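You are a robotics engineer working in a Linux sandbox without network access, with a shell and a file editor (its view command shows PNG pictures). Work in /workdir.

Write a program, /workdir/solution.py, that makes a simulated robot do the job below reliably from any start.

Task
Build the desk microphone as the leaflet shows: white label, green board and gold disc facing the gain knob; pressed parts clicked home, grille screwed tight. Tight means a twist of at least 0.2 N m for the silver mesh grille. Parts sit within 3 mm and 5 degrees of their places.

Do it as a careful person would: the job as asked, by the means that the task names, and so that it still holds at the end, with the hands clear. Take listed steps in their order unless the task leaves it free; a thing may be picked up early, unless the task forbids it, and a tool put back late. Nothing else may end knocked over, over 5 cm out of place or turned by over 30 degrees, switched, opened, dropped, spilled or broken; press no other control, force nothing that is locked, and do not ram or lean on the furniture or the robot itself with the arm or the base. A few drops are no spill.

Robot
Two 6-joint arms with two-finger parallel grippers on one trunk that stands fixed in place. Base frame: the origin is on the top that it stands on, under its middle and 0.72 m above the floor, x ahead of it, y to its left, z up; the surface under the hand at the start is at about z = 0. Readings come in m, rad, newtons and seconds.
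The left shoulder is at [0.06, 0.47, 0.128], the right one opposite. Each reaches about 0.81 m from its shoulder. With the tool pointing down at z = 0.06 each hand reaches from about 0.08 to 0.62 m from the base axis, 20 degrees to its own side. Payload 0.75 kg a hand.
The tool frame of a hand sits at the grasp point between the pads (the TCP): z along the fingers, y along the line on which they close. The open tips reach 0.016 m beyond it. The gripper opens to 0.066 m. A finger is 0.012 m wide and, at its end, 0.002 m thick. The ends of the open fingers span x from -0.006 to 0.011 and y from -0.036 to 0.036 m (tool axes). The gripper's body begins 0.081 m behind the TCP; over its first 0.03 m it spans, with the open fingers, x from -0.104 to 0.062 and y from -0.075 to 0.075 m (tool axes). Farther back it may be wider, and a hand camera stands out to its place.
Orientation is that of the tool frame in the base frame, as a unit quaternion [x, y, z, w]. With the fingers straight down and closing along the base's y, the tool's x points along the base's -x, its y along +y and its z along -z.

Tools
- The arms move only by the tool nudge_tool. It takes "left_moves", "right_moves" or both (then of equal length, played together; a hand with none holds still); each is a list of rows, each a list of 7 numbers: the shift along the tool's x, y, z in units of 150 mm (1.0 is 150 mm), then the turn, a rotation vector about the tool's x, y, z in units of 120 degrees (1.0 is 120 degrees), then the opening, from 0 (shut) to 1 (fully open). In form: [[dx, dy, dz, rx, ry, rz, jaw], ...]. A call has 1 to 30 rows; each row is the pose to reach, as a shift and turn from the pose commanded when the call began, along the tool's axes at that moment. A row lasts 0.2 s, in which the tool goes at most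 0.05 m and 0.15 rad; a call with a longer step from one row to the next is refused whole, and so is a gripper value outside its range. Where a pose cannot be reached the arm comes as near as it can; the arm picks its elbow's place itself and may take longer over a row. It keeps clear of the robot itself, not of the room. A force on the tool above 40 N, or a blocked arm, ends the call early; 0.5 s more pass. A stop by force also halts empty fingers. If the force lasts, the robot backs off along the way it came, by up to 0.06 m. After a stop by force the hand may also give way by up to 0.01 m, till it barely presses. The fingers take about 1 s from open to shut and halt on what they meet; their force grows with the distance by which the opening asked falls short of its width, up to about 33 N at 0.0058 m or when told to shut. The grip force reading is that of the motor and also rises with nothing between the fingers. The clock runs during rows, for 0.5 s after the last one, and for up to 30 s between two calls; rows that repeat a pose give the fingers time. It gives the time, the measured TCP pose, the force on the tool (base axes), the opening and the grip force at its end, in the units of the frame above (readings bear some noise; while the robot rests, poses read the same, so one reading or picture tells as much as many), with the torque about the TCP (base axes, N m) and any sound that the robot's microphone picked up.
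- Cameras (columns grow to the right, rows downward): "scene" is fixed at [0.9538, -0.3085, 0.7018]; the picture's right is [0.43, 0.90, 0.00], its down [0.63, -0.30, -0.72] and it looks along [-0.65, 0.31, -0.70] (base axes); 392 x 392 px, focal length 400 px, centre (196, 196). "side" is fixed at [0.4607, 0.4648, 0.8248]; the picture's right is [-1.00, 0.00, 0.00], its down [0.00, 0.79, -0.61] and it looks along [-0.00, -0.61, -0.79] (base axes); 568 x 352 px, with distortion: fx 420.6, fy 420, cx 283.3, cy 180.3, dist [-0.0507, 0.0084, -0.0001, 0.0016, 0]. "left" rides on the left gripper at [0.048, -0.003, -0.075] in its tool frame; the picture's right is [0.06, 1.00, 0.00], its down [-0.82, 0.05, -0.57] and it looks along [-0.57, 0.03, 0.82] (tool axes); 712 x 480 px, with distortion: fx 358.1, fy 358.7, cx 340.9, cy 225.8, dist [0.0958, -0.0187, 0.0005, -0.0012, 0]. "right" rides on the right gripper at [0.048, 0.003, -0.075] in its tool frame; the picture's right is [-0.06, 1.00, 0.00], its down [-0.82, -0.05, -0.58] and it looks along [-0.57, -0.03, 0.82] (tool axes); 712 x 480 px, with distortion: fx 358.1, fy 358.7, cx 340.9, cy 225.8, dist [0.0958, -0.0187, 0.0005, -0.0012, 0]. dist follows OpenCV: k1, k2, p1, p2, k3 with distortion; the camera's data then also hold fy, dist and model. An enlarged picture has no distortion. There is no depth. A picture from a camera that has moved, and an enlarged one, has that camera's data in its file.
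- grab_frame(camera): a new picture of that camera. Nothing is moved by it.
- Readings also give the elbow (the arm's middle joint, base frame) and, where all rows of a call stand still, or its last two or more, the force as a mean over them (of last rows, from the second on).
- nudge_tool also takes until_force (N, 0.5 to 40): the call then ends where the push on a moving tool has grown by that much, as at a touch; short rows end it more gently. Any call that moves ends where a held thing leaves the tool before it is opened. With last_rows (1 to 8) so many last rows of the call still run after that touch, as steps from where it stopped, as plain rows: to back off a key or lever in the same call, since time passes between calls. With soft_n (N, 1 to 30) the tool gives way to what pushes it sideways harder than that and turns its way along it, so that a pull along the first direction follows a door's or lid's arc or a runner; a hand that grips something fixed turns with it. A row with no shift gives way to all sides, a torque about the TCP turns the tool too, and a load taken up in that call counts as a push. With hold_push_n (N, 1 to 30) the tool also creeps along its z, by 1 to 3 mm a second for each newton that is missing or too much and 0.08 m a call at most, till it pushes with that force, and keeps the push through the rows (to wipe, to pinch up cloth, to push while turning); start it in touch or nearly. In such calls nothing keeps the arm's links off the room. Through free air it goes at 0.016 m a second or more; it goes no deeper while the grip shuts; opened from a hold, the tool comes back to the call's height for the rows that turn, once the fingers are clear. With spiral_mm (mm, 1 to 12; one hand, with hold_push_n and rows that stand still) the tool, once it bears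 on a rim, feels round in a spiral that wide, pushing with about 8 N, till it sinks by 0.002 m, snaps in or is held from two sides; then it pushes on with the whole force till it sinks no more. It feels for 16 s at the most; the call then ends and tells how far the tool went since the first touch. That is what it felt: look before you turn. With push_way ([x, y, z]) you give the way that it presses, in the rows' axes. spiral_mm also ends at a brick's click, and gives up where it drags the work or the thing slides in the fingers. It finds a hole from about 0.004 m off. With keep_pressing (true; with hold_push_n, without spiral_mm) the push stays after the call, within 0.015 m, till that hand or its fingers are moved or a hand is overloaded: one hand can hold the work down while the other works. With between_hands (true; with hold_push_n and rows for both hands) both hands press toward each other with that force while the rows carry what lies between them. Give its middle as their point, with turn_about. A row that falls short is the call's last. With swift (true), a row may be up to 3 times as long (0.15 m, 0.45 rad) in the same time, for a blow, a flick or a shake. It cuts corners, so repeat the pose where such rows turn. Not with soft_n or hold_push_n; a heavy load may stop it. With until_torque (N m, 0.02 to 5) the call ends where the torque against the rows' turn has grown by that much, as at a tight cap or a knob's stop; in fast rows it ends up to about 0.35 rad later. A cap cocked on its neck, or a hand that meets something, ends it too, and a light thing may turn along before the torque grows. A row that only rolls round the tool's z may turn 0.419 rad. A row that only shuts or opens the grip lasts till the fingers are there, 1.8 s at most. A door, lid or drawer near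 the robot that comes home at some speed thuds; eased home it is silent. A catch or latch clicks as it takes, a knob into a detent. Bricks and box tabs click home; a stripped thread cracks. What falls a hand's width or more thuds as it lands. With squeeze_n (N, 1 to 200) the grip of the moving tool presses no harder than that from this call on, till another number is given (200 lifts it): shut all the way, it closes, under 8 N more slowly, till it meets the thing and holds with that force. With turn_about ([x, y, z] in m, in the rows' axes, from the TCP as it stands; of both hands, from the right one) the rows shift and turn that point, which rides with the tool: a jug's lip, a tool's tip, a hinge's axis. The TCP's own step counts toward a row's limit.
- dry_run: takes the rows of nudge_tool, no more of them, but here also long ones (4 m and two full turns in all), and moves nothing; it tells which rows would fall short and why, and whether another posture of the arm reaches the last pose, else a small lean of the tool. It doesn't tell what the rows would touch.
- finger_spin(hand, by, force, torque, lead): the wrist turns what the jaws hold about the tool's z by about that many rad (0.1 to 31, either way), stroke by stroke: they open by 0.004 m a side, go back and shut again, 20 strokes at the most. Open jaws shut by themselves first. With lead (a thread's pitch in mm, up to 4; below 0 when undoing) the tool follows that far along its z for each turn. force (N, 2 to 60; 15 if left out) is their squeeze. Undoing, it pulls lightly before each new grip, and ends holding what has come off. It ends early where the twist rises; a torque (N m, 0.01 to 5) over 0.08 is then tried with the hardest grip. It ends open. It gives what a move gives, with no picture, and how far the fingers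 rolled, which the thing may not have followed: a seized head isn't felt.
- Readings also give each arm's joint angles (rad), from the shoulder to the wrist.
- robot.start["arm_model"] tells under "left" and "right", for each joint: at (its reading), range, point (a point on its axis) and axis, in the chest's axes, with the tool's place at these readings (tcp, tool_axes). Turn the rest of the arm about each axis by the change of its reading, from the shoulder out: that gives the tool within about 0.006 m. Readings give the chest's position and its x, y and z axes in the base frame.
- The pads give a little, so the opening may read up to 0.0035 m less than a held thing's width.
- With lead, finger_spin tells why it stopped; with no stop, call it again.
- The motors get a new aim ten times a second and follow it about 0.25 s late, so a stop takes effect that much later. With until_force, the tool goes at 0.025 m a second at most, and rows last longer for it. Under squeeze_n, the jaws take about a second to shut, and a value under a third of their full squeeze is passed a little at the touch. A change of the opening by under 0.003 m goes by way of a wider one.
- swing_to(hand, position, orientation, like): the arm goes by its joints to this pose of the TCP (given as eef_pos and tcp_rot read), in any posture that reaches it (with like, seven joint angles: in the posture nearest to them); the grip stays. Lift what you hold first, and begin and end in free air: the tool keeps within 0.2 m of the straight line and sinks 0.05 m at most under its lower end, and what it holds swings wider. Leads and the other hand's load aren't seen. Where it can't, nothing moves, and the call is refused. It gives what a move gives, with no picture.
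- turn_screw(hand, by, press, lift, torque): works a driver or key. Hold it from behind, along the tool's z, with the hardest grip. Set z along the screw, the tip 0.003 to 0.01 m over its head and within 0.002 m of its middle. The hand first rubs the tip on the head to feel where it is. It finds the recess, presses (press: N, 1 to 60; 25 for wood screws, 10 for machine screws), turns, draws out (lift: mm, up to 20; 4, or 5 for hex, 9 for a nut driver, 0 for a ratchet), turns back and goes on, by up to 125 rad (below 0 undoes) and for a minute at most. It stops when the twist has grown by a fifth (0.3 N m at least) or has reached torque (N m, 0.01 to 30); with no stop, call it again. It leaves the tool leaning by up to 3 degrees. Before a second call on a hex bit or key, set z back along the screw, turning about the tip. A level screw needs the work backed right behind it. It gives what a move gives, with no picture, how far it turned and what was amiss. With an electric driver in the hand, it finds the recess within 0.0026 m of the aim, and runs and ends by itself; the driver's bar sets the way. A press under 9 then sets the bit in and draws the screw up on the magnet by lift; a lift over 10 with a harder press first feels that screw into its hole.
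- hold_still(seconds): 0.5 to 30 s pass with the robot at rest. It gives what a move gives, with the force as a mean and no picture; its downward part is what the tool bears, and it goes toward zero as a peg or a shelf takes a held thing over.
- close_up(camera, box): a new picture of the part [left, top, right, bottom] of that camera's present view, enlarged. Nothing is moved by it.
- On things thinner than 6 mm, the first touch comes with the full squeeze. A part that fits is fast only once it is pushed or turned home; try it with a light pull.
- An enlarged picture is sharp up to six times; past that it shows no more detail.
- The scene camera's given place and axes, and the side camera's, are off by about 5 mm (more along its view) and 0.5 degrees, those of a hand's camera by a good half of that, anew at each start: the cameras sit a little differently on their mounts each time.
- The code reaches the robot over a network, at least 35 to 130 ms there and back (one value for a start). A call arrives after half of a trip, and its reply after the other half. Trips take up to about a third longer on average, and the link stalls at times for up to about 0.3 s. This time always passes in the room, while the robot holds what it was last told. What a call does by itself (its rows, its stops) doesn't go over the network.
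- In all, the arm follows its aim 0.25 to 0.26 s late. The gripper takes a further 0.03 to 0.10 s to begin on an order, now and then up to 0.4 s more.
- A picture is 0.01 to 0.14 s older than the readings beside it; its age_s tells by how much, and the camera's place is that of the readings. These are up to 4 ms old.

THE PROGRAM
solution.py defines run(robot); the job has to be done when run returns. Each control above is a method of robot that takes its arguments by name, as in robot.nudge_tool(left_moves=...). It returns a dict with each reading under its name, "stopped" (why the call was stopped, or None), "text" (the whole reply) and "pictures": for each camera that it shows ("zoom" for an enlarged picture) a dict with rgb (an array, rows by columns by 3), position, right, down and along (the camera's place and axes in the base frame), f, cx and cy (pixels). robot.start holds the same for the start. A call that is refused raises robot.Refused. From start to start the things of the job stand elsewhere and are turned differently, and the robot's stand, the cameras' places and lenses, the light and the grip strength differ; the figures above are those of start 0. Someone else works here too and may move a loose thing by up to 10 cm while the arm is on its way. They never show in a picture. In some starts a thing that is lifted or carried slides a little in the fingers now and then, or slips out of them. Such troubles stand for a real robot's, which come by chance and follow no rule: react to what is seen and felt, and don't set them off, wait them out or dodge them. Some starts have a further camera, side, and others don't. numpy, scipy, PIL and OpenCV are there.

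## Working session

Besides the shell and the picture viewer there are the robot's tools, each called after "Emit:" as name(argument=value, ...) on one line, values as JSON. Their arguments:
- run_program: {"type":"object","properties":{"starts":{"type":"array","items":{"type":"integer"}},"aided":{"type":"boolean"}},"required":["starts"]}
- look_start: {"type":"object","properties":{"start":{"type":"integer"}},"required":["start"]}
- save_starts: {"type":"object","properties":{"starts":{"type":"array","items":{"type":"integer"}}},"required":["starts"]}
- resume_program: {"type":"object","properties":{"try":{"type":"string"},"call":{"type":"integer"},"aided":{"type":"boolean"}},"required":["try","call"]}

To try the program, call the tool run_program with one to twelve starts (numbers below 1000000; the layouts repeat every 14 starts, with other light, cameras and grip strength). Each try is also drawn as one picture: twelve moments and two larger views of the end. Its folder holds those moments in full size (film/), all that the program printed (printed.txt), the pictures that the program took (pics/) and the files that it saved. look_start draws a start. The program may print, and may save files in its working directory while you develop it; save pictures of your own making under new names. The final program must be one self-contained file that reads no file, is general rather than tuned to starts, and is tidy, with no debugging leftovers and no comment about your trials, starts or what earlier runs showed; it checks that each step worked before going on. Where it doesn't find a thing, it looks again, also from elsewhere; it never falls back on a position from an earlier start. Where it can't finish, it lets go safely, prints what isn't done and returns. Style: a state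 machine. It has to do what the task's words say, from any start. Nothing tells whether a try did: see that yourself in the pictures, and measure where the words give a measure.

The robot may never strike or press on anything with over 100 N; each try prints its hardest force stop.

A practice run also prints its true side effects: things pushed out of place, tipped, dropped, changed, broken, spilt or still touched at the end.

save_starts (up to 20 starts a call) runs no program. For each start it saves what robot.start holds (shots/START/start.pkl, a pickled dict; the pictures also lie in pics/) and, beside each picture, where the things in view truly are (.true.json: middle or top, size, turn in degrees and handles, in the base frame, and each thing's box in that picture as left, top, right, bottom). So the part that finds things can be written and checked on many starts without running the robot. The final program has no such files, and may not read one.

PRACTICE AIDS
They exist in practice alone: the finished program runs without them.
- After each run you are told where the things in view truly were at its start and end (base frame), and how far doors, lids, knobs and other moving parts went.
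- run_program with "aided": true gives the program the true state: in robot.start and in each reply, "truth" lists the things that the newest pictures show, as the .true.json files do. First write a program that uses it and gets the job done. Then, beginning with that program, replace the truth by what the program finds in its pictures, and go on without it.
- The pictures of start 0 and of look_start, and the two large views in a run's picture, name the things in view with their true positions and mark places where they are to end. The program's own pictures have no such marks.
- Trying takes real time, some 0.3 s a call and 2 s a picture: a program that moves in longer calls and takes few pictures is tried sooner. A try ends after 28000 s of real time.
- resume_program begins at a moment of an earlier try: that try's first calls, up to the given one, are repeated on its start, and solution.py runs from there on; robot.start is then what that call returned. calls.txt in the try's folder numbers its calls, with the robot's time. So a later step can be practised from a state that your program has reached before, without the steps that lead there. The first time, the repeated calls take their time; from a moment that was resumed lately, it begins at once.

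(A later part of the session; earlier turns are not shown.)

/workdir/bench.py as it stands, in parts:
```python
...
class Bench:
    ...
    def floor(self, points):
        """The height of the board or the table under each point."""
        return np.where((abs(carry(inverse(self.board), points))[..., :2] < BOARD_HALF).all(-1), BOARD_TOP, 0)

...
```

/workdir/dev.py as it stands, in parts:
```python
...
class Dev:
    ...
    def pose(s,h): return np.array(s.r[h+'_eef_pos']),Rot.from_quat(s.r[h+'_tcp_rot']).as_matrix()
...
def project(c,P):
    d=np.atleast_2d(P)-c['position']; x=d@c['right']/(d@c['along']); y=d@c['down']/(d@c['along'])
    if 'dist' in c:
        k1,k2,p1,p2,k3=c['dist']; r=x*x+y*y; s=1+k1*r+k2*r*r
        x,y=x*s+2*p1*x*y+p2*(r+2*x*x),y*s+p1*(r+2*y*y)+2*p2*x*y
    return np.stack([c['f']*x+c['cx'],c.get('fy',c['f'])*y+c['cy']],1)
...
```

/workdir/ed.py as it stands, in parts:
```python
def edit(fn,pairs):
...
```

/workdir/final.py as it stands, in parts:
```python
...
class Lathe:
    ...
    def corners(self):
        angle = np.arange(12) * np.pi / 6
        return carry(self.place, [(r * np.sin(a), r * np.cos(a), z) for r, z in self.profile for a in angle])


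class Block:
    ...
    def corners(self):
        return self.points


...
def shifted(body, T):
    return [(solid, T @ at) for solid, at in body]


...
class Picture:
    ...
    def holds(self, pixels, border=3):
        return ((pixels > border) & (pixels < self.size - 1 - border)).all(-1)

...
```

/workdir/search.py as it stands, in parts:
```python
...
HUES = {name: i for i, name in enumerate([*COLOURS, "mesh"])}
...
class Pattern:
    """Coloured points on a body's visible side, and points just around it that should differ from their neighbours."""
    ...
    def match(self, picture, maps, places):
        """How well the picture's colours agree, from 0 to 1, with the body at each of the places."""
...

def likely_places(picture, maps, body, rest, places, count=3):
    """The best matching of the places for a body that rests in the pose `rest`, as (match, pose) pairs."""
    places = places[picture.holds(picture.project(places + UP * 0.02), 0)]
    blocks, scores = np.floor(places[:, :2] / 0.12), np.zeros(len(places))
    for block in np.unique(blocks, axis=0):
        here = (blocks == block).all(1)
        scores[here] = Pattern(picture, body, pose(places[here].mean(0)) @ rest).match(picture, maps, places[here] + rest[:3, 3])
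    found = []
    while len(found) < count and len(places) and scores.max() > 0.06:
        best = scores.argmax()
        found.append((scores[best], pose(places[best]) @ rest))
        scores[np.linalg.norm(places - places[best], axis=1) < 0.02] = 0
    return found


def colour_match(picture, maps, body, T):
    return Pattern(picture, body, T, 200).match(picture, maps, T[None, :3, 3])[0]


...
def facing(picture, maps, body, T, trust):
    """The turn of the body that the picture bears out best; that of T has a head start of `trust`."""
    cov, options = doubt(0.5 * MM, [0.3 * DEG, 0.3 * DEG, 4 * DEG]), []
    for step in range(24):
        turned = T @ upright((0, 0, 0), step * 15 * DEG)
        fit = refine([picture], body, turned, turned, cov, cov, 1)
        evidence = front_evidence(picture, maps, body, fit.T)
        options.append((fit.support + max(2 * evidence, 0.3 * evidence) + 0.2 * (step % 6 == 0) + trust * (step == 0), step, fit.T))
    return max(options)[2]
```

```bash
cd /workdir && cat arm.py
```

```text
from search import *


# ---------------------------------------------------------------- the arms

OPEN_WIDTH = 0.066
ROW_SHIFT, ROW_TURN = 0.15, 120 * DEG
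JOINT_STIFFNESS = np.array([80, 280, 260, 60, 115, 25])
FRICTION_READING = np.array([1.7, 2.8, 2.4, 0.8, 1.3, 0.35]) / DEG
WAIST, SHOULDER, ELBOW, TWIST, BEND, ROLL = range(6)
WRIST = np.array([0, 0, -0.2])
PAD = np.array([5.3, 0, 12]) * MM
FIRST_ERROR = np.diag(np.r_[np.array([1, 1, 1, 2.5, 2.5, 2.5]) * DEG, np.array([7, 7, 1]) * MM] ** 2)


class Setback(Exception):
    """A step has not worked. It may name the state that makes up for it."""

    def __init__(self, trouble, remedy=None):
        super().__init__(trouble)
        self.remedy = remedy


def finger(side, grow):
    tip = [(x, y, 16 + grow) for x in (0.3 - grow, 10.3 + grow) for y in (-0.2 - grow, 1.5 + grow)]
    root = [(-26.5 - grow, 7.3 - grow, -58), (-26.5, 20, -58), (24.7 + grow, 7.3 - grow, -58), (24.7 + grow, 35 + 4 * grow, -58)]
    return Block("black", [(x, side * y, z) for x, y, z in tip + root])


FINGERS = {grow: [finger(side, grow) for side in (-1, 1)] for grow in (0, 0.6)}


def fingers(width, grow=0.6):
    """The two fingers in the tool's frame, a little enlarged unless told otherwise."""
    return [(solid, pose((0, side * width / 2, 0))) for side, solid in zip((-1, 1), FINGERS[grow])]


def hand_points(width):
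    """Points on the outside of the hand and on its camera's line of sight, in the tool's frame."""
    ends = [corners([piece]) for piece in fingers(width, 0)]
    along = [end[:4] + share * (end[4:] - end[:4]) for end in ends for share in np.linspace(0, 1, 6)]
    body = [(x, y, z) for x in np.linspace(-104, 62, 7) for y in np.linspace(-75, 75, 6) for z in (-81, -111)]
    camera = [(66, y, -62) for y in (-22, 0, 22)] + [(39, 0, -57), (31, 0, -40), (22, 0, -23)]
    wrist = [(x, y, z) for x in (-40, 40) for y in (-40, 40) for z in (-155, -200)]
    return np.concatenate([*along, np.array(body + camera + wrist) * MM])


def hand_frame(heading, tilt):
    """Fingers that lean from straight down by `tilt` toward `heading`, with the camera on the low side."""
    ahead = np.array([np.cos(heading), np.sin(heading), 0])
    z, x = ahead * np.sin(tilt) - UP * np.cos(tilt), -ahead * np.cos(tilt) - UP * np.sin(tilt)
    return np.c_[x, np.cross(z, x), z]


def camera_pose(data):
    u, _, v = np.linalg.svd(np.c_[data["right"], data["down"], data["along"]])
    return pose(data["position"], u @ v)


def spun(T, angle):
    return T @ upright((0, 0, 0), angle)


def backed(T, distance):
    return T @ pose((0, 0, -distance))


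def raised(T, height):
    return pose(T[:3, 3] + UP * height, T[:3, :3])


def line(A, B, shift, angle):
    """Evenly spaced poses from A (left out) to B."""
    step = step_between(A, B)
    count = int(max(np.linalg.norm(step[:3]) / shift, np.linalg.norm(step[3:]) / angle)) + 1
    return [nudged(A, step * (i + 1) / count) for i in range(count)]


class Arm:
    """One arm. Its poses are true ones: the readings, corrected by the joint offsets that its camera reveals."""

    def __init__(self, rig, side):
        self.rig, self.side = rig, side
        start = rig.robot.start
        model, chest = start["arm_model"][side], np.array(start["chest position"])
        self.used = [i for i, (low, high) in enumerate(model["range"]) if high > low]
        self.home, self.limits, axes, points = (np.array(model[key])[self.used] for key in ("at", "range", "axis", "point"))
        self.axes, self.points = unit(axes), points + chest
        self.crosses = np.array([np.cross(np.eye(3), axis) for axis in self.axes])
        u, _, v = np.linalg.svd(np.array(model["tool_axes"]).T)
        self.home_tool = pose(model["tcp"] + chest, u @ v)
        self.shoulder = self.points[SHOULDER]
        self.links = np.linalg.norm(np.diff([self.shoulder, self.points[ELBOW], carry(self.home_tool, WRIST)], axis=0), axis=1)
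        self.error, self.error_cov, self.oriented = np.zeros(9), FIRST_ERROR, False
        self.slack, self.jaw = np.zeros(6), 1.0
        self.q = self.joints_of(start)
        self.read(start)
        self.read_mount = inverse(self.forward(self.q)[0]) @ camera_pose(start["pictures"][side])
        self.mount = self.read_mount

    def forward(self, q):
        """The tool's pose, its rates of change with the joints, and the joints' places."""
        R, p, axes, points = np.eye(3), np.zeros(3), np.empty((6, 3)), np.empty((6, 3))
        for j, (angle, K) in enumerate(zip(q - self.home, self.crosses)):
            axes[j], points[j] = R @ self.axes[j], R @ self.points[j] + p
            R = R @ (np.eye(3) + np.sin(angle) * K + (1 - np.cos(angle)) * K @ K)
            p = points[j] - R @ self.points[j]
        T = pose(p, R) @ self.home_tool
        return T, np.r_[np.cross(axes, T[:3, 3] - points).T, axes.T], points

    def inverse(self, T, q):
        for _ in range(30):
            now, J, _ = self.forward(q)
            miss = step_between(now, T)
            if abs(miss).max() < 1e-6:
                break
            step = np.linalg.solve(J.T @ J + 1e-6 * np.eye(6), J.T @ miss)
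            q = q + step * min(1, 0.4 / abs(step).max())
        return q

    def bearings(self, wrist):
        """The waist's, shoulder's and elbow's angles that put the wrist there, each from a zero of its own."""
        span, (upper, fore) = wrist - self.shoulder, self.links
        length = np.linalg.norm(span)
        lift, bend = np.arccos(np.clip([(upper ** 2 + length ** 2 - fore ** 2) / (2 * upper * length),
                                        (upper ** 2 + fore ** 2 - length ** 2) / (2 * upper * fore)], -1, 1))
        return np.array([heading_of(span) * self.axes[WAIST, 2], -np.arcsin(span[2] / length) - lift, -bend])

    def posture(self, T):
        """The joints for a pose with the elbow up and the wrist bent down, and the wrist's distance from the shoulder."""
        T, q = pose(-self.error[6:]) @ T, np.zeros(6)
        q[:3] = self.home[:3] + wrap(self.bearings(carry(T, WRIST)) - self.bearings(carry(self.home_tool, WRIST)))
        straight, J, _ = self.forward(q)
        R, axes = straight[:3, :3].T @ T[:3, :3], straight[:3, :3].T @ J[3:, 3:]
        way = np.sign(axes[1, 1])
        q[TWIST] = np.arctan2(way * R[1, 2], way * R[0, 2]) * np.sign(axes[2, 0])
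        q[BEND] = np.arccos(np.clip(R[2, 2], -1, 1))
        q[ROLL] = np.arctan2(way * R[2, 1], -way * R[2, 0]) * np.sign(axes[2, 2])
        return q - self.error[:6], np.linalg.norm(carry(T, WRIST) - self.shoulder)

    def joints_of(self, reply):
        """The joint readings, made finer by the tool's reading."""
        T = pose(reply[self.side + "_eef_pos"], Rotation.from_quat(reply[self.side + "_tcp_rot"]).as_matrix())
        q = np.array(reply[self.side + "_joint angles"])[self.used]
        now, J, _ = self.forward(q)
        weighted = J.T / np.repeat([0.04 * MM, 0.1 * DEG], 3) ** 2
        return q + np.linalg.solve(weighted @ J + np.eye(6) / (0.05 * DEG) ** 2, weighted @ step_between(now, T))

    def read(self, reply):
        self.note_joints(self.joints_of(reply))
        self.width, self.moment = reply[self.side + "_grip_width"], np.array(reply[self.side + "_moment"])
        self.force = np.array(reply.get(self.side + "_mean force", reply[self.side + "_ft_force"]))

    def feel_slack(self):
        """In free air the force reading is the joints' friction, which tells how far each aim leads."""
        T, J, points = self.forward(self.q)
        torques = -np.cross(J[3:].T, carry(T, WRIST) - points) @ self.force - J[3:].T @ self.moment
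        self.slack = self.slack + np.array([0.5, 0.7, 0.8, 0.7, 0.9, 0.6]) * (torques / FRICTION_READING - self.slack)

    def note_joints(self, q):
        self.slack, self.q = self.slack - (q - self.q), q

    @property
    def tool(self):
        return pose(self.error[6:]) @ self.forward(self.q + self.error[:6])[0]

    @property
    def camera(self):
        return self.tool @ self.mount

    def joints_for(self, T, near):
        return self.inverse(pose(-self.error[6:]) @ T, near + self.error[:6]) - self.error[:6]

    def error_rates(self, point):
        """How a thing seen at this point seems to move with the arm's error."""
        T, J, _ = self.forward(self.q + self.error[:6])
        J[:3] += np.cross(J[3:].T, point - T[:3, 3]).T
        return np.c_[J, np.eye(6, 3)]

    def sight_doubt(self, point):
        """How far a thing at this point may seem off in this arm's camera."""
        H = self.error_rates(point)
        return H @ self.error_cov @ H.T + doubt(1.5 * MM, 0.7 * DEG, point - self.tool[:3, 3])

    def learn(self, seen, known, sigmas):
        """Corrects the arm's error from a thing's seen pose and its known one; returns the seen pose, corrected."""
        in_hand = inverse(self.tool) @ seen
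        H, miss = self.error_rates(seen[:3, 3]), step_between(seen, known)
        noise = doubt(1.2 * MM, 0.6 * DEG) + np.diag(np.square(sigmas))
        gain = self.error_cov @ H.T @ np.linalg.inv(H @ self.error_cov @ H.T + noise)
        self.error = self.error + gain @ miss
        self.error_cov = self.error_cov - gain @ H @ self.error_cov + np.diag(np.r_[np.full(6, 0.1 * DEG), np.full(3, 0.2 * MM)] ** 2)
        return self.tool @ in_hand

    def tool_at(self, q):
        return pose(self.error[6:]) @ self.forward(q + self.error[:6])[0]

    def skeleton(self, q):
        """The places of the shoulder, the elbow, the wrist and the TCP."""
        T, _, points = self.forward(q + self.error[:6])
        return np.array([self.shoulder, points[ELBOW], carry(T, WRIST), T[:3, 3]]) + self.error[6:]

    def body(self):
        """Generous solids around the arm and its hand."""
        body, joints = placed([box("black", (-110, 80), (-85, 85), (-200, -50))], self.tool), self.skeleton(self.q)
        for a, b in zip(joints, joints[1:]):
            z = unit(b - a)
            x = unit(np.cross(z, np.eye(3)[abs(z).argmin()]))
            body.append((rod("black", 65, -40, np.linalg.norm(b - a) / MM + 20), pose(a, np.c_[x, np.cross(z, x), z])))
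        return body

    def calibrate(self):
        """Finds how the camera sits on the hand, from its view of the empty fingers."""
        tips = [(x, y, z) for x in (0, 0.01) for y in (-0.045, 0.045) for z in (0.016, -0.01)]
        picture = self.rig.look(self.side, carry(self.tool, tips), 0.005)
        picture.screen = []
        fit = locate(picture, fingers(self.width, 0), self.tool, doubt(3 * MM, 0.3 * DEG, self.tool[:3, 3] - picture.eye))
        if fit.support > 0.35:
            self.mount = inverse(fit.T) @ picture.camera
        return fit.support > 0.35

    def play(self, q, way):
        """By how much each joint's aim must lead before its friction lets it move that way."""
        reach = np.hypot(*(self.forward(q)[0][:2, 3] - self.shoulder[:2]))
        forth = np.array([0.18, 0.9 * reach, 0.42, 0.1, 0.18, 0.14])
        back = np.where(np.arange(6) == SHOULDER, 1.6 * reach, forth)
        return np.where(way > 0, forth, back) * np.sign(way) * DEG

    def send(self, aims, **options):
        """Plays joint aims as rows, which count from the present aim. Tells whether they ran without a stop."""
        poses = [self.forward(self.q + self.slack)[0]]
        for q in aims:
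            poses += line(poses[-1], self.forward(q)[0], 0.048, 0.145)
        rows_per_call = min(30, int(2.6 / max(np.linalg.norm(step_between(A, B)[3:]) + 1e-3 for A, B in zip(poses, poses[1:]))))
        for first in range(0, len(poses) - 1, rows_per_call):
            rows = [inverse(poses[first]) @ T for T in poses[first + 1:first + 1 + rows_per_call]]
            rows = [np.r_[T[:3, 3] / ROW_SHIFT, turn_vector(T[:3, :3]) / ROW_TURN, self.jaw].tolist() for T in rows]
            if self.rig.call("nudge_tool", **{self.side + "_moves": rows}, **options)["stopped"]:
                self.slack = np.zeros(6)
                return False
        self.slack = aims[-1] - self.q
        return True

    def ramp(self, aim, rows, **options):
        start = self.q + self.slack
        return self.send([start + (aim - start) * (i + 1) / rows for i in range(rows)], **options)

    def leading(self, path):
        """Aims for the joint poses, with each joint's aim leading by its play."""
        rest, way, aims = self.q, np.zeros(6), []
        for q in path:
            due = abs(q - rest) > 0.04 * DEG
            way, rest = np.where(due, q - rest, way), np.where(due, q, rest)
            aims.append(q + self.play(q, way))
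        return aims

    def track(self, path):
        """Moves through the joint poses in free air, and centres the aims at the end."""
        aims = self.leading(path)
        if not self.send(aims + [aims[-1]] * 2 + [path[-1]]):
            raise Setback(f"the {self.side} arm was stopped on its way")
        self.slack = np.clip(self.slack, -0.3 * DEG, 0.3 * DEG)
        self.feel_slack()

    def swing(self, start, end, shift=0.035):
        """Joint poses in even steps from start (left out) to end."""
        samples = [self.forward(start + (end - start) * k / 4)[0] for k in range(5)]
        steps = np.array([step_between(A, B) for A, B in zip(samples, samples[1:])])
        count = int(4 * max(np.linalg.norm(steps[:, :3], axis=1).max() / shift, np.linalg.norm(steps[:, 3:], axis=1).max() / 0.1)) + 1
        return [start + (end - start) * (k + 1) / count for k in range(count)]

    def move(self, *poses, pace=12 * MM):
        """Takes the tool along straight lines through the poses."""
        path = [self.q]
        for A, B in zip([self.tool, *poses], poses):
            for T in line(A, B, pace, 0.1):
                path.append(self.joints_for(T, path[-1]))
        if abs(np.diff(path, axis=0)).max() > 0.5:
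            raise Setback(f"the {self.side} arm is at the end of its reach")
        self.track(path[1:])

    def step(self, change, rows=2):
        """Moves some joints a little, and eases the aims of the others."""
        lead = 0.85 * self.play(self.q, change)
        kept = np.sign(change) * np.clip(self.slack * np.sign(change), abs(lead), 2.5 * abs(lead))
        start = self.q + np.where(change == 0, 0.4 * self.slack, kept)
        self.send([start + change * (i + 1) / rows for i in range(rows)])
        self.feel_slack()

    def lowered(self, q, point, height):
        """The joints with the shoulder alone turned until this point of the tool is at the given height."""
        q = q.copy()
        for _ in range(3):
            at = carry(self.tool_at(q), point)
            q[SHOULDER] += (at[2] - height) / np.hypot(*(at - self.shoulder)[:2])
        return q

    def above(self, goal, point, height):
        """The pose from which the shoulder alone lowers that point of the tool by `height` into the goal."""
        return self.tool_at(self.lowered(self.joints_for(goal, self.q), point, carry(goal, point)[2] + height))

    def miss_below(self, goal, point):
        """How the tool would miss its goal, at this point of it, if the shoulder alone lowered it there."""
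        target = carry(goal, point)
        q = self.lowered(self.q, point, target[2])
        T, J, _ = self.forward(q + self.error[:6])
        J[:3] += np.cross(J[3:].T, T[:3, :3] @ point).T
        return step_between(self.tool_at(q) @ pose(point), goal @ pose(point)), J

    def aimed(self, goal, point, within):
        miss = self.miss_below(goal, point)[0]
        return np.linalg.norm(miss[:2]) < within and np.linalg.norm(miss[3:5]) < 2.2 * DEG and abs(miss[5]) < 1.2 * DEG

    def trim(self, goal, point, within, rounds=4):
        """Brings the tool onto the shoulder's arc through the goal, by the wrist as far as that serves."""
        weights = 1 / np.array([0.1 * MM, 0.1 * MM, 0.1 * MM, 1 * DEG, 1 * DEG, 0.7 * DEG])
        for _ in range(rounds):
            if self.aimed(goal, point, within):
                break
            miss, J = self.miss_below(goal, point)
            free = abs(np.linalg.solve(J, miss)) > np.array([0.25, 0, 0.7, 0, 0, 0.4]) * DEG
            change = np.zeros(6)
            change[free] = np.linalg.lstsq(J[:, free] * weights[:, None], miss * weights, rcond=None)[0]
            rise = J[2] @ change - J[2, SHOULDER] * change[SHOULDER]
            change[SHOULDER] *= rise < -2 * MM
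            self.step(np.where(abs(change) > 0.02 * DEG, change, 0))

    def lower(self, point, height, pace=2 * MM):
        """Lowers that point of the tool to the height by the shoulder alone."""
        change = self.lowered(self.q, point, height) - self.q
        self.step(change, int(np.clip(abs(carry(self.tool, point)[2] - height) / pace + 1, 1, 25)))

    def yielding(self, q, force, point):
        """By how much the aims must lead for this point of the tool to push with that force."""
        T, J, _ = self.forward(q + self.error[:6])
        return J.T @ np.r_[force, np.cross(T[:3, :3] @ point, force)] / JOINT_STIFFNESS

    def push(self, q, force, point, rows=5, **options):
        """Aims for the joint pose, pressing straight down with that point of the tool."""
        return self.ramp(q + self.yielding(q, -UP * force, point), rows, **options)

    def set_jaw(self, width):
        self.jaw = min(width / OPEN_WIDTH, 1.0)
        self.send([self.q + self.slack] * 3)


class Crank:
    """A hand that swings about an upright axis, `half` either way from the grip, to screw what it holds."""

    def __init__(self, arm, axis, grip, half):
        self.arm, self.axis, self.grip, self.half = arm, axis, grip, half
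        self.offset, self.trail = arm.q - arm.posture(axis @ grip)[0], []

    @property
    def angle(self):
        return yaw_of(inverse(self.axis) @ self.arm.tool @ inverse(self.grip))

    @property
    def twist(self):
        return -self.arm.moment @ self.arm.tool[:3, 2]

    def path(self, start, end, step):
        angles = np.linspace(start, end, int(abs(end - start) / step) + 2)[1:]
        return [self.arm.posture(spun(self.axis, angle) @ self.grip)[0] + self.offset for angle in angles]

    def note_drift(self):
        self.trail.append(self.arm.tool[:2, 3] - self.arm.tool_at(self.path(self.angle, self.angle, 1)[0])[:2, 3])

    def turn(self, start, end, step=4.1 * DEG, **options):
        """Swings between the angles while pressing down lightly. Tells whether that ran without a stop."""
        self.note_drift()
        path = self.path(start, end, step)
        moving = np.ptp(self.path(-self.half, self.half, 0.3), axis=0) > 1 * DEG
        aims = np.where(moving, self.arm.leading(path), path)
        return self.arm.send([aim + self.arm.yielding(aim, -5 * UP, np.zeros(3)) for aim in aims], **options)

    def unwind(self, angle):
        """Opens the fingers and swings them to that angle, about the axis that the last strokes have circled."""
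        self.note_drift()
        self.axis, self.trail = pose([*np.mean(self.trail, axis=0), 0]) @ self.axis, []
        self.arm.ramp(self.arm.q, 2)
        self.arm.set_jaw(OPEN_WIDTH)
        self.arm.track(self.path(self.angle, angle, 0.13))


class Rig:
    """The robot: its two arms and its cameras."""

    def __init__(self, robot):
        self.robot = robot
        self.lenses, self.clicked = robot.start["pictures"], False
        self.arms = {side: Arm(self, side) for side in ("left", "right")}

    def call(self, name, **arguments):
        reply = getattr(self.robot, name)(**arguments)
        self.clicked |= bool(re.search(r"heard:.*(snap|click)", reply["text"]))
        if "left_eef_pos" in reply:
            for arm in self.arms.values():
                arm.read(reply)
        return reply

    def box_around(self, camera, points, margin):
        """The part of the camera's view that shows the points, in its own pixels."""
        lens, arm = self.lenses[camera], self.arms.get(camera)
        size = np.array(lens["rgb"].shape[1::-1])
        if points is None:
            return [0, 0, *size.tolist()]
        local = carry(inverse(arm.camera if arm else camera_pose(lens)), points)
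        flat = np.clip(local[:, :2] / np.maximum(local[:, 2:], 0.01), -1.2, 1.2)
        k1, k2 = lens.get("dist", (0, 0))[:2]
        r2 = (flat ** 2).sum(1, keepdims=True)
        pixels = flat * (1 + k1 * r2 + k2 * r2 ** 2) * lens["f"] + (lens["cx"], lens["cy"])
        pad = margin * lens["f"] / max(np.median(local[:, 2]), 0.03)
        low, high = np.clip(pixels.min(0) - pad, 0, size), np.clip(pixels.max(0) + pad, 0, size)
        half = np.clip(((high - low) / size).max(), 1 / 6, 1) * size / 2
        middle = np.clip((low + high) / 2, half, size - half)
        return np.r_[middle - half, middle + half].round().astype(int).tolist()

    def look(self, camera, points=None, margin=0.01):
        """A new picture of that camera, enlarged on the points."""
        data = self.call("close_up", camera=camera, box=self.box_around(camera, points, margin))["pictures"]["zoom"]
        T, arm = camera_pose(data), self.arms.get(camera)
        if arm:
            arm.note_joints(arm.inverse(T @ inverse(arm.read_mount), arm.q))
            T, screen = arm.camera, shifted(fingers(arm.width), arm.tool)
        else:
            screen = [piece for arm in self.arms.values() for piece in arm.body()]
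        return Picture(np.ascontiguousarray(data["rgb"]), T, data["f"], (data["cx"] - 0.5, data["cy"] - 0.5), screen)
```

```bash
cd /workdir && mkdir -p bak/v4 && cp vision.py parts.py search.py arm.py bench.py job.py devrun.py bak/v4/ && ls runs/037_start0 runs/037_start0/film | head -40; for s in 0 13 15 5; do ls runs/037_start$s/pics | tail -1; tail -1 runs/037_start$s/calls.txt; done; cat ed.py mont.py; cat t30.py
```

```text
runs/037_start0:
calls.txt
film
film.png
log.txt
o
pics
printed.txt
solution.py
st

runs/037_start0/film:
00_0s.png
01_23s.png
02_42s.png
03_69s.png
04_86s.png
05_111s.png
06_133s.png
07_162s.png
08_203s.png
09_242s.png
10_274s.png
11_288s.png
212_scene.png
182 288.2 s grab_frame
200_scene.png
170 289.6 s grab_frame
201_scene.png
172 267.9 s grab_frame
195_scene.png
166 275.5 s grab_frame
def edit(fn,pairs):
    s=open(fn).read()
    for a,b in pairs:
        if isinstance(a,tuple):
            i=s.index(a[0]); j=s.index(a[1],i); s=s[:i]+b+s[j:]
        else:
            assert s.count(a)==1,(a,s.count(a)); s=s.replace(a,b)
    open(fn,'w').write(s)
import sys, glob
from PIL import Image, ImageDraw
def mont(fs, cols, out='pics/m.png', scale=1.0, label=True):
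    ims=[Image.open(f).convert('RGB') for f in fs]
    w=int(max(i.width for i in ims)*scale); h=int(max(i.height for i in ims)*scale)
    W=Image.new('RGB',(w*cols,h*((len(ims)+cols-1)//cols)))
    for i,im in enumerate(ims):
        im=im.resize((int(im.width*scale),int(im.height*scale)),Image.LANCZOS)
        if label: ImageDraw.Draw(im).text((3,3),fs[i].split('/')[-1],fill=(255,0,255))
        W.paste(im,(w*(i%cols),h*(i//cols)))
    W.save(out)
if __name__=='__main__':
    mont(sys.argv[3:], int(sys.argv[1]), scale=float(sys.argv[2]))
import json,glob,pickle
from job import *
from dev import NAMES
class R: pass
def world(s):
    r=R(); r.start=pickle.load(open('shots/%d/start.pkl'%s,'rb')); b=Bench(Rig(r)); T={}
    for f in glob.glob('shots/%d/pics/*.true.json'%s):
        for t in json.load(open(f))['things']: T[t['name']]=t
    b.places={k:upright([*T[n]['centre'][:2],T[n]['foot_top_z'][k=='board']],T[n]['yaw']*DEG) for k,n in NAMES.items() if n in T and (k in KIT or k=='board')}
    b.board=b.places.pop('board'); return b,T
if __name__=='__main__':
  from t28 import clear
  for s in (0,2,4,5,8,11,12,17,21,15,6,10,13,23):
    b,T=world(s); busy=None; row=[]
    for k in STEPS:
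        if k not in b.places: row.append(k[:2]+' unseen'); b.seats[k]=KIT[k].seat; continue
        try: arm,grip=b.plan_grip(k,busy)
        except Setback as e: row.append(k+' FAIL'); b.seats[k]=KIT[k].seat; del b.places[k]; continue
        G=b.places.pop(k)@grip; ov=b.plan_overlook(arm,k,inverse(grip)); busy=arm
        goal=b.places['stand']@KIT[k].seat; goal=spun(goal,yaw_of(inverse(goal)@ov@inverse(grip)))@grip
        cl=[clear(arm,arm.posture(X)[0],T['leaflet'])[0][0] for X in (G,goal)]; cl=min(99,*[c if c>-60 else 99 for c in cl])
        b.seats[k]=KIT[k].seat; row.append('%s %s%2.0f c%2.0f'%(k[:2],arm.side[0],np.degrees(np.arccos(-G[2,2])),cl))
        if k=='grille':
            axis=b.places['stand']@KIT[k].seat; a,g,h=b.plan_strokes(axis); q,r=a.posture(axis@g); row.append('SCREW %s%.0f r%.3f c%.0f'%(a.side[0],np.degrees(np.arccos(-g[2,2])),r,clear(a,q,T['leaflet'])[0][0]))
    print('%2d'%s,' | '.join(row))
```

```bash
cd /workdir && python3 mont.py 2 1.8 runs/037_start0/pics/212_scene.png runs/037_start13/pics/200_scene.png runs/037_start15/pics/201_scene.png runs/037_start5/pics/195_scene.png
```

```text
(no output)
```

View /workdir/pics/m.png

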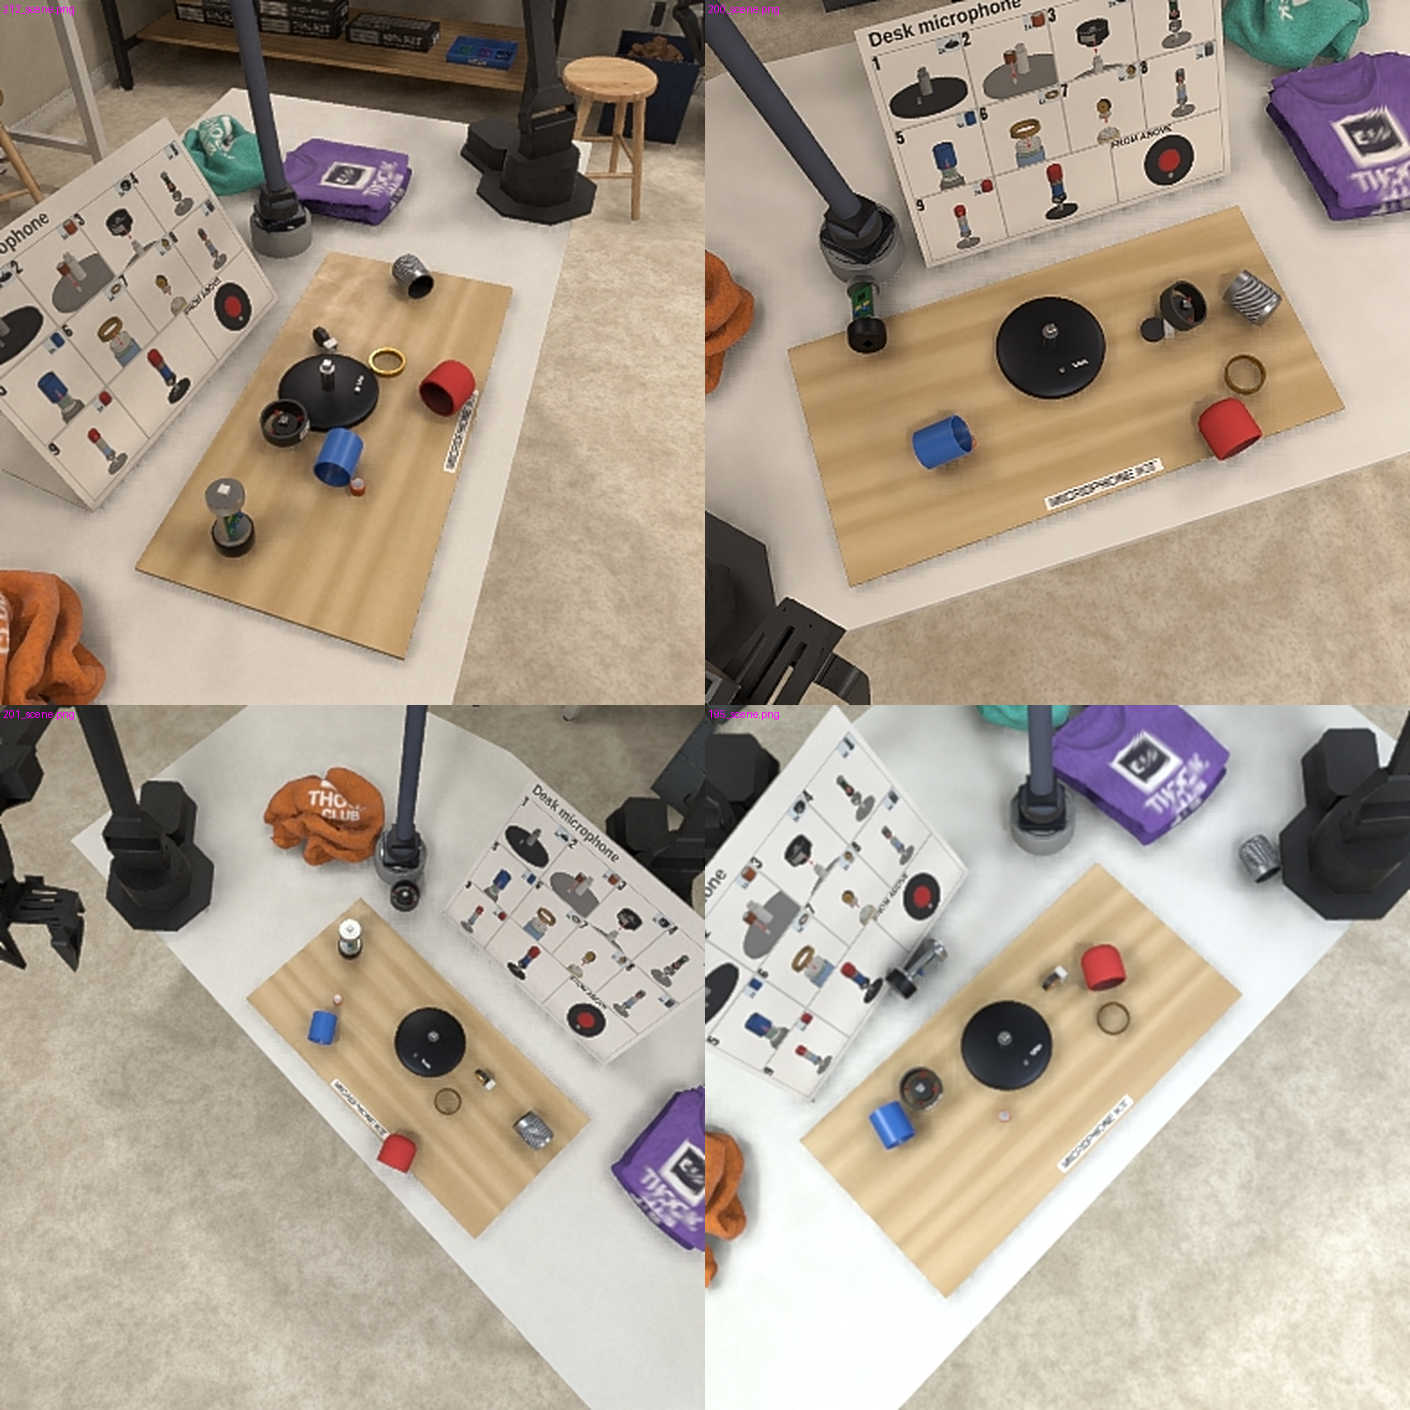

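```bash
cd /workdir && cat > e1.py <<'EOF'
from ed import edit
edit('search.py',[
(('def likely_places(','def colour_match'),'''def likely_places(picture, maps, body, rests, places, count=3):
    """For each of the poses in which the body may rest, the best matching of the places, as (match, pose) pairs."""
    pixels = picture.project(places + UP * corners(shifted(body, rests[-1]))[:, 2].mean())
    places, pixels = places[picture.holds(pixels, 0)], pixels[picture.holds(pixels, 0)].astype(int)
    if len(places):
        size = int(np.ptp(picture.project(corners(body) + places.mean(0)), axis=0).max()) + 1
        colours = maps[list({HUES[solid.colour] for solid, _ in body} - {HUES["silver"]})].sum(0)
        places = places[cv2.blur(colours, (size, size))[pixels[:, 1], pixels[:, 0]] > 0.04]
    blocks, found = np.floor(places[:, :2] / 0.12), []
    for rest in rests if len(places) else ():
        scores = np.zeros(len(places))
        for block in np.unique(blocks, axis=0):
            here = (blocks == block).all(1)
            scores[here] = Pattern(picture, body, pose(places[here].mean(0)) @ rest).match(picture, maps, places[here] + rest[:3, 3])
        for _ in range(count):
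            best = scores.argmax()
            found.append((scores[best], pose(places[best]) @ rest))
            scores[np.linalg.norm(places - places[best], axis=1) < 0.02] = 0
    return [guess for guess in found if guess[0] > 0.06]


'''),
('''    """The turn of the body that the picture bears out best; that of T has a head start of `trust`."""''',
 '''    """The turn of the body that the picture bears out best, where that of T has a head start, and whether its front shows."""'''),
('''        options.append((fit.support + max(2 * evidence, 0.3 * evidence) + 0.2 * (step % 6 == 0) + trust * (step == 0), step, fit.T))
    return max(options)[2]''',
'''        options.append((fit.support + max(2 * evidence, 0.3 * evidence) + trust[0] * (step % 6 == 0) + trust[1] * (step == 0), step, fit.T, evidence > 0.1))
    return max(options)[2:]'''),
])
EOF
python3 e1.py; grep -n "likely_places\|facing(" *.py | grep -v "^final\|^e1" | cut -c1-160; ls runs/024_start0; cat dev.py | head -40
```

```text
bench.py:232:        guesses, tried = sorted((guess for view in views for guess in likely_places(*view, body, rest, places)), key=lambda guess: -guess[0]), []
bench.py:243:            self.settle(name, facing(*view, body, T, 0 if self.front is None else 0.3) if part.keyed else T)
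search.py:108:def likely_places(picture, maps, body, rests, places, count=3):
search.py:153:def facing(picture, maps, body, T, trust):
t12.py:8:        c=sorted([x for p,m in views for x in likely_places(p,m,P.body,upright((0,0,0),yaw_of(B)),places)],key=lambda x:-x[0])
t13.py:7:        print(likely_places(p,m,P.body,np.eye(4),on_board(B,.02,.005)), colour_match(p,m,P.body,T['grille']))
t15.py:9:        facing(p,m,P.body,f.T,0); o=facing.options; rest=max(o[2:-1]); near=max(o[1],o[-1])
t16.py:7:    facing(p,m,P,f.T,0); o=facing.options; c=(p.project(carry(o[0][2],(0,-.035,.02)))*3).astype(int)
calls.txt
film
film.png
pics
printed.txt
solution.py
survey.pkl
import numpy as np, pickle
from scipy.spatial.transform import Rotation as Rot
def frame(az, tilt):
    """tool frame: fingers lean by tilt toward azimuth az, camera on the low side"""
    d=np.array([np.cos(az),np.sin(az),0]); up=np.array([0,0,1.])
    z=d*np.sin(tilt)-up*np.cos(tilt); x=-d*np.cos(tilt)-up*np.sin(tilt)
    return np.stack([x,np.cross(z,x),z],1)
class Dev:
    def __init__(s, robot):
        s.robot=robot; s.r=robot.start; s.jaw={'left':1.,'right':1.}; s.log=[]; s.n=0; s.truth=robot.start.get('truth')
    def call(s,name,**k):
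        r=getattr(s.robot,name)(**k); s.n+=1
        if 'left_eef_pos' in r: s.r=r
        if r.get('truth'): s.truth=r['truth']
        s.log.append(dict(n=s.n,name=name,args=k,state={a:b for a,b in s.r.items() if a!='pictures'},text=r['text'],truth=r.get('truth'),
            pics={c:{a:b for a,b in p.items() if a!='rgb'} for c,p in r['pictures'].items()}))
        return r
    def save(s): pickle.dump(s.log,open('log.pkl','wb'))
    def pose(s,h): return np.array(s.r[h+'_eef_pos']),Rot.from_quat(s.r[h+'_tcp_rot']).as_matrix()
    def rel(s,h,dp,dr=(0,0,0),jaw=None,step=0.04,hold=0,**k):
        p,R=s.pose(h)
        if jaw is not None: s.jaw[h]=jaw
        dp=R.T@np.array(dp,float); dr=R.T@np.array(dr,float)
        n=int(max(1,np.ceil(np.linalg.norm(dp)/step),np.ceil(np.linalg.norm(dr)/0.14)))
        rows=[[*(dp*i/n/0.15),*(dr*i/n/np.radians(120)),s.jaw[h]] for i in range(1,n+1)]
        rows+=[rows[-1]]*hold
        return s.call('nudge_tool',**{h+'_moves':[[float(v) for v in r] for r in rows]},**k)
    def go(s,h,p,R=None,it=1,**k):
        for i in range(it):
            p0,R0=s.pose(h)
            r=s.rel(h,np.array(p)-p0,(0,0,0) if R is None else Rot.from_matrix(R@R0.T).as_rotvec(),**k)
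        return r
    def show(s,h,tag=''):
        r=s.r; print(s.n,tag,r['time_s'],r[h+'_eef_pos'],r[h+'_tcp_rot'],'F',r[h+'_ft_force'],'M',r[h+'_moment'],'w',r[h+'_grip_width'],r[h+'_grasp_force'],'q',[v for i,v in enumerate(r[h+'_joint angles']) if i!=2],r['stopped'])

SH={'left':np.array([0.06,0.47,0.128]),'right':np.array([0.06,-0.47,0.128])}
def truthd(t): return {x['name']:x for x in t}
NAMES=dict(stand='microphone desk stand',tube='blue body tube',ring='gold trim ring',foam='red foam windscreen',knob='orange gain knob',mount='black shock mount',chassis='microphone chassis',capsule='gold microphone capsule',grille='silver mesh grille',board='microphone kit board')
def handpts():
    P=[]
```

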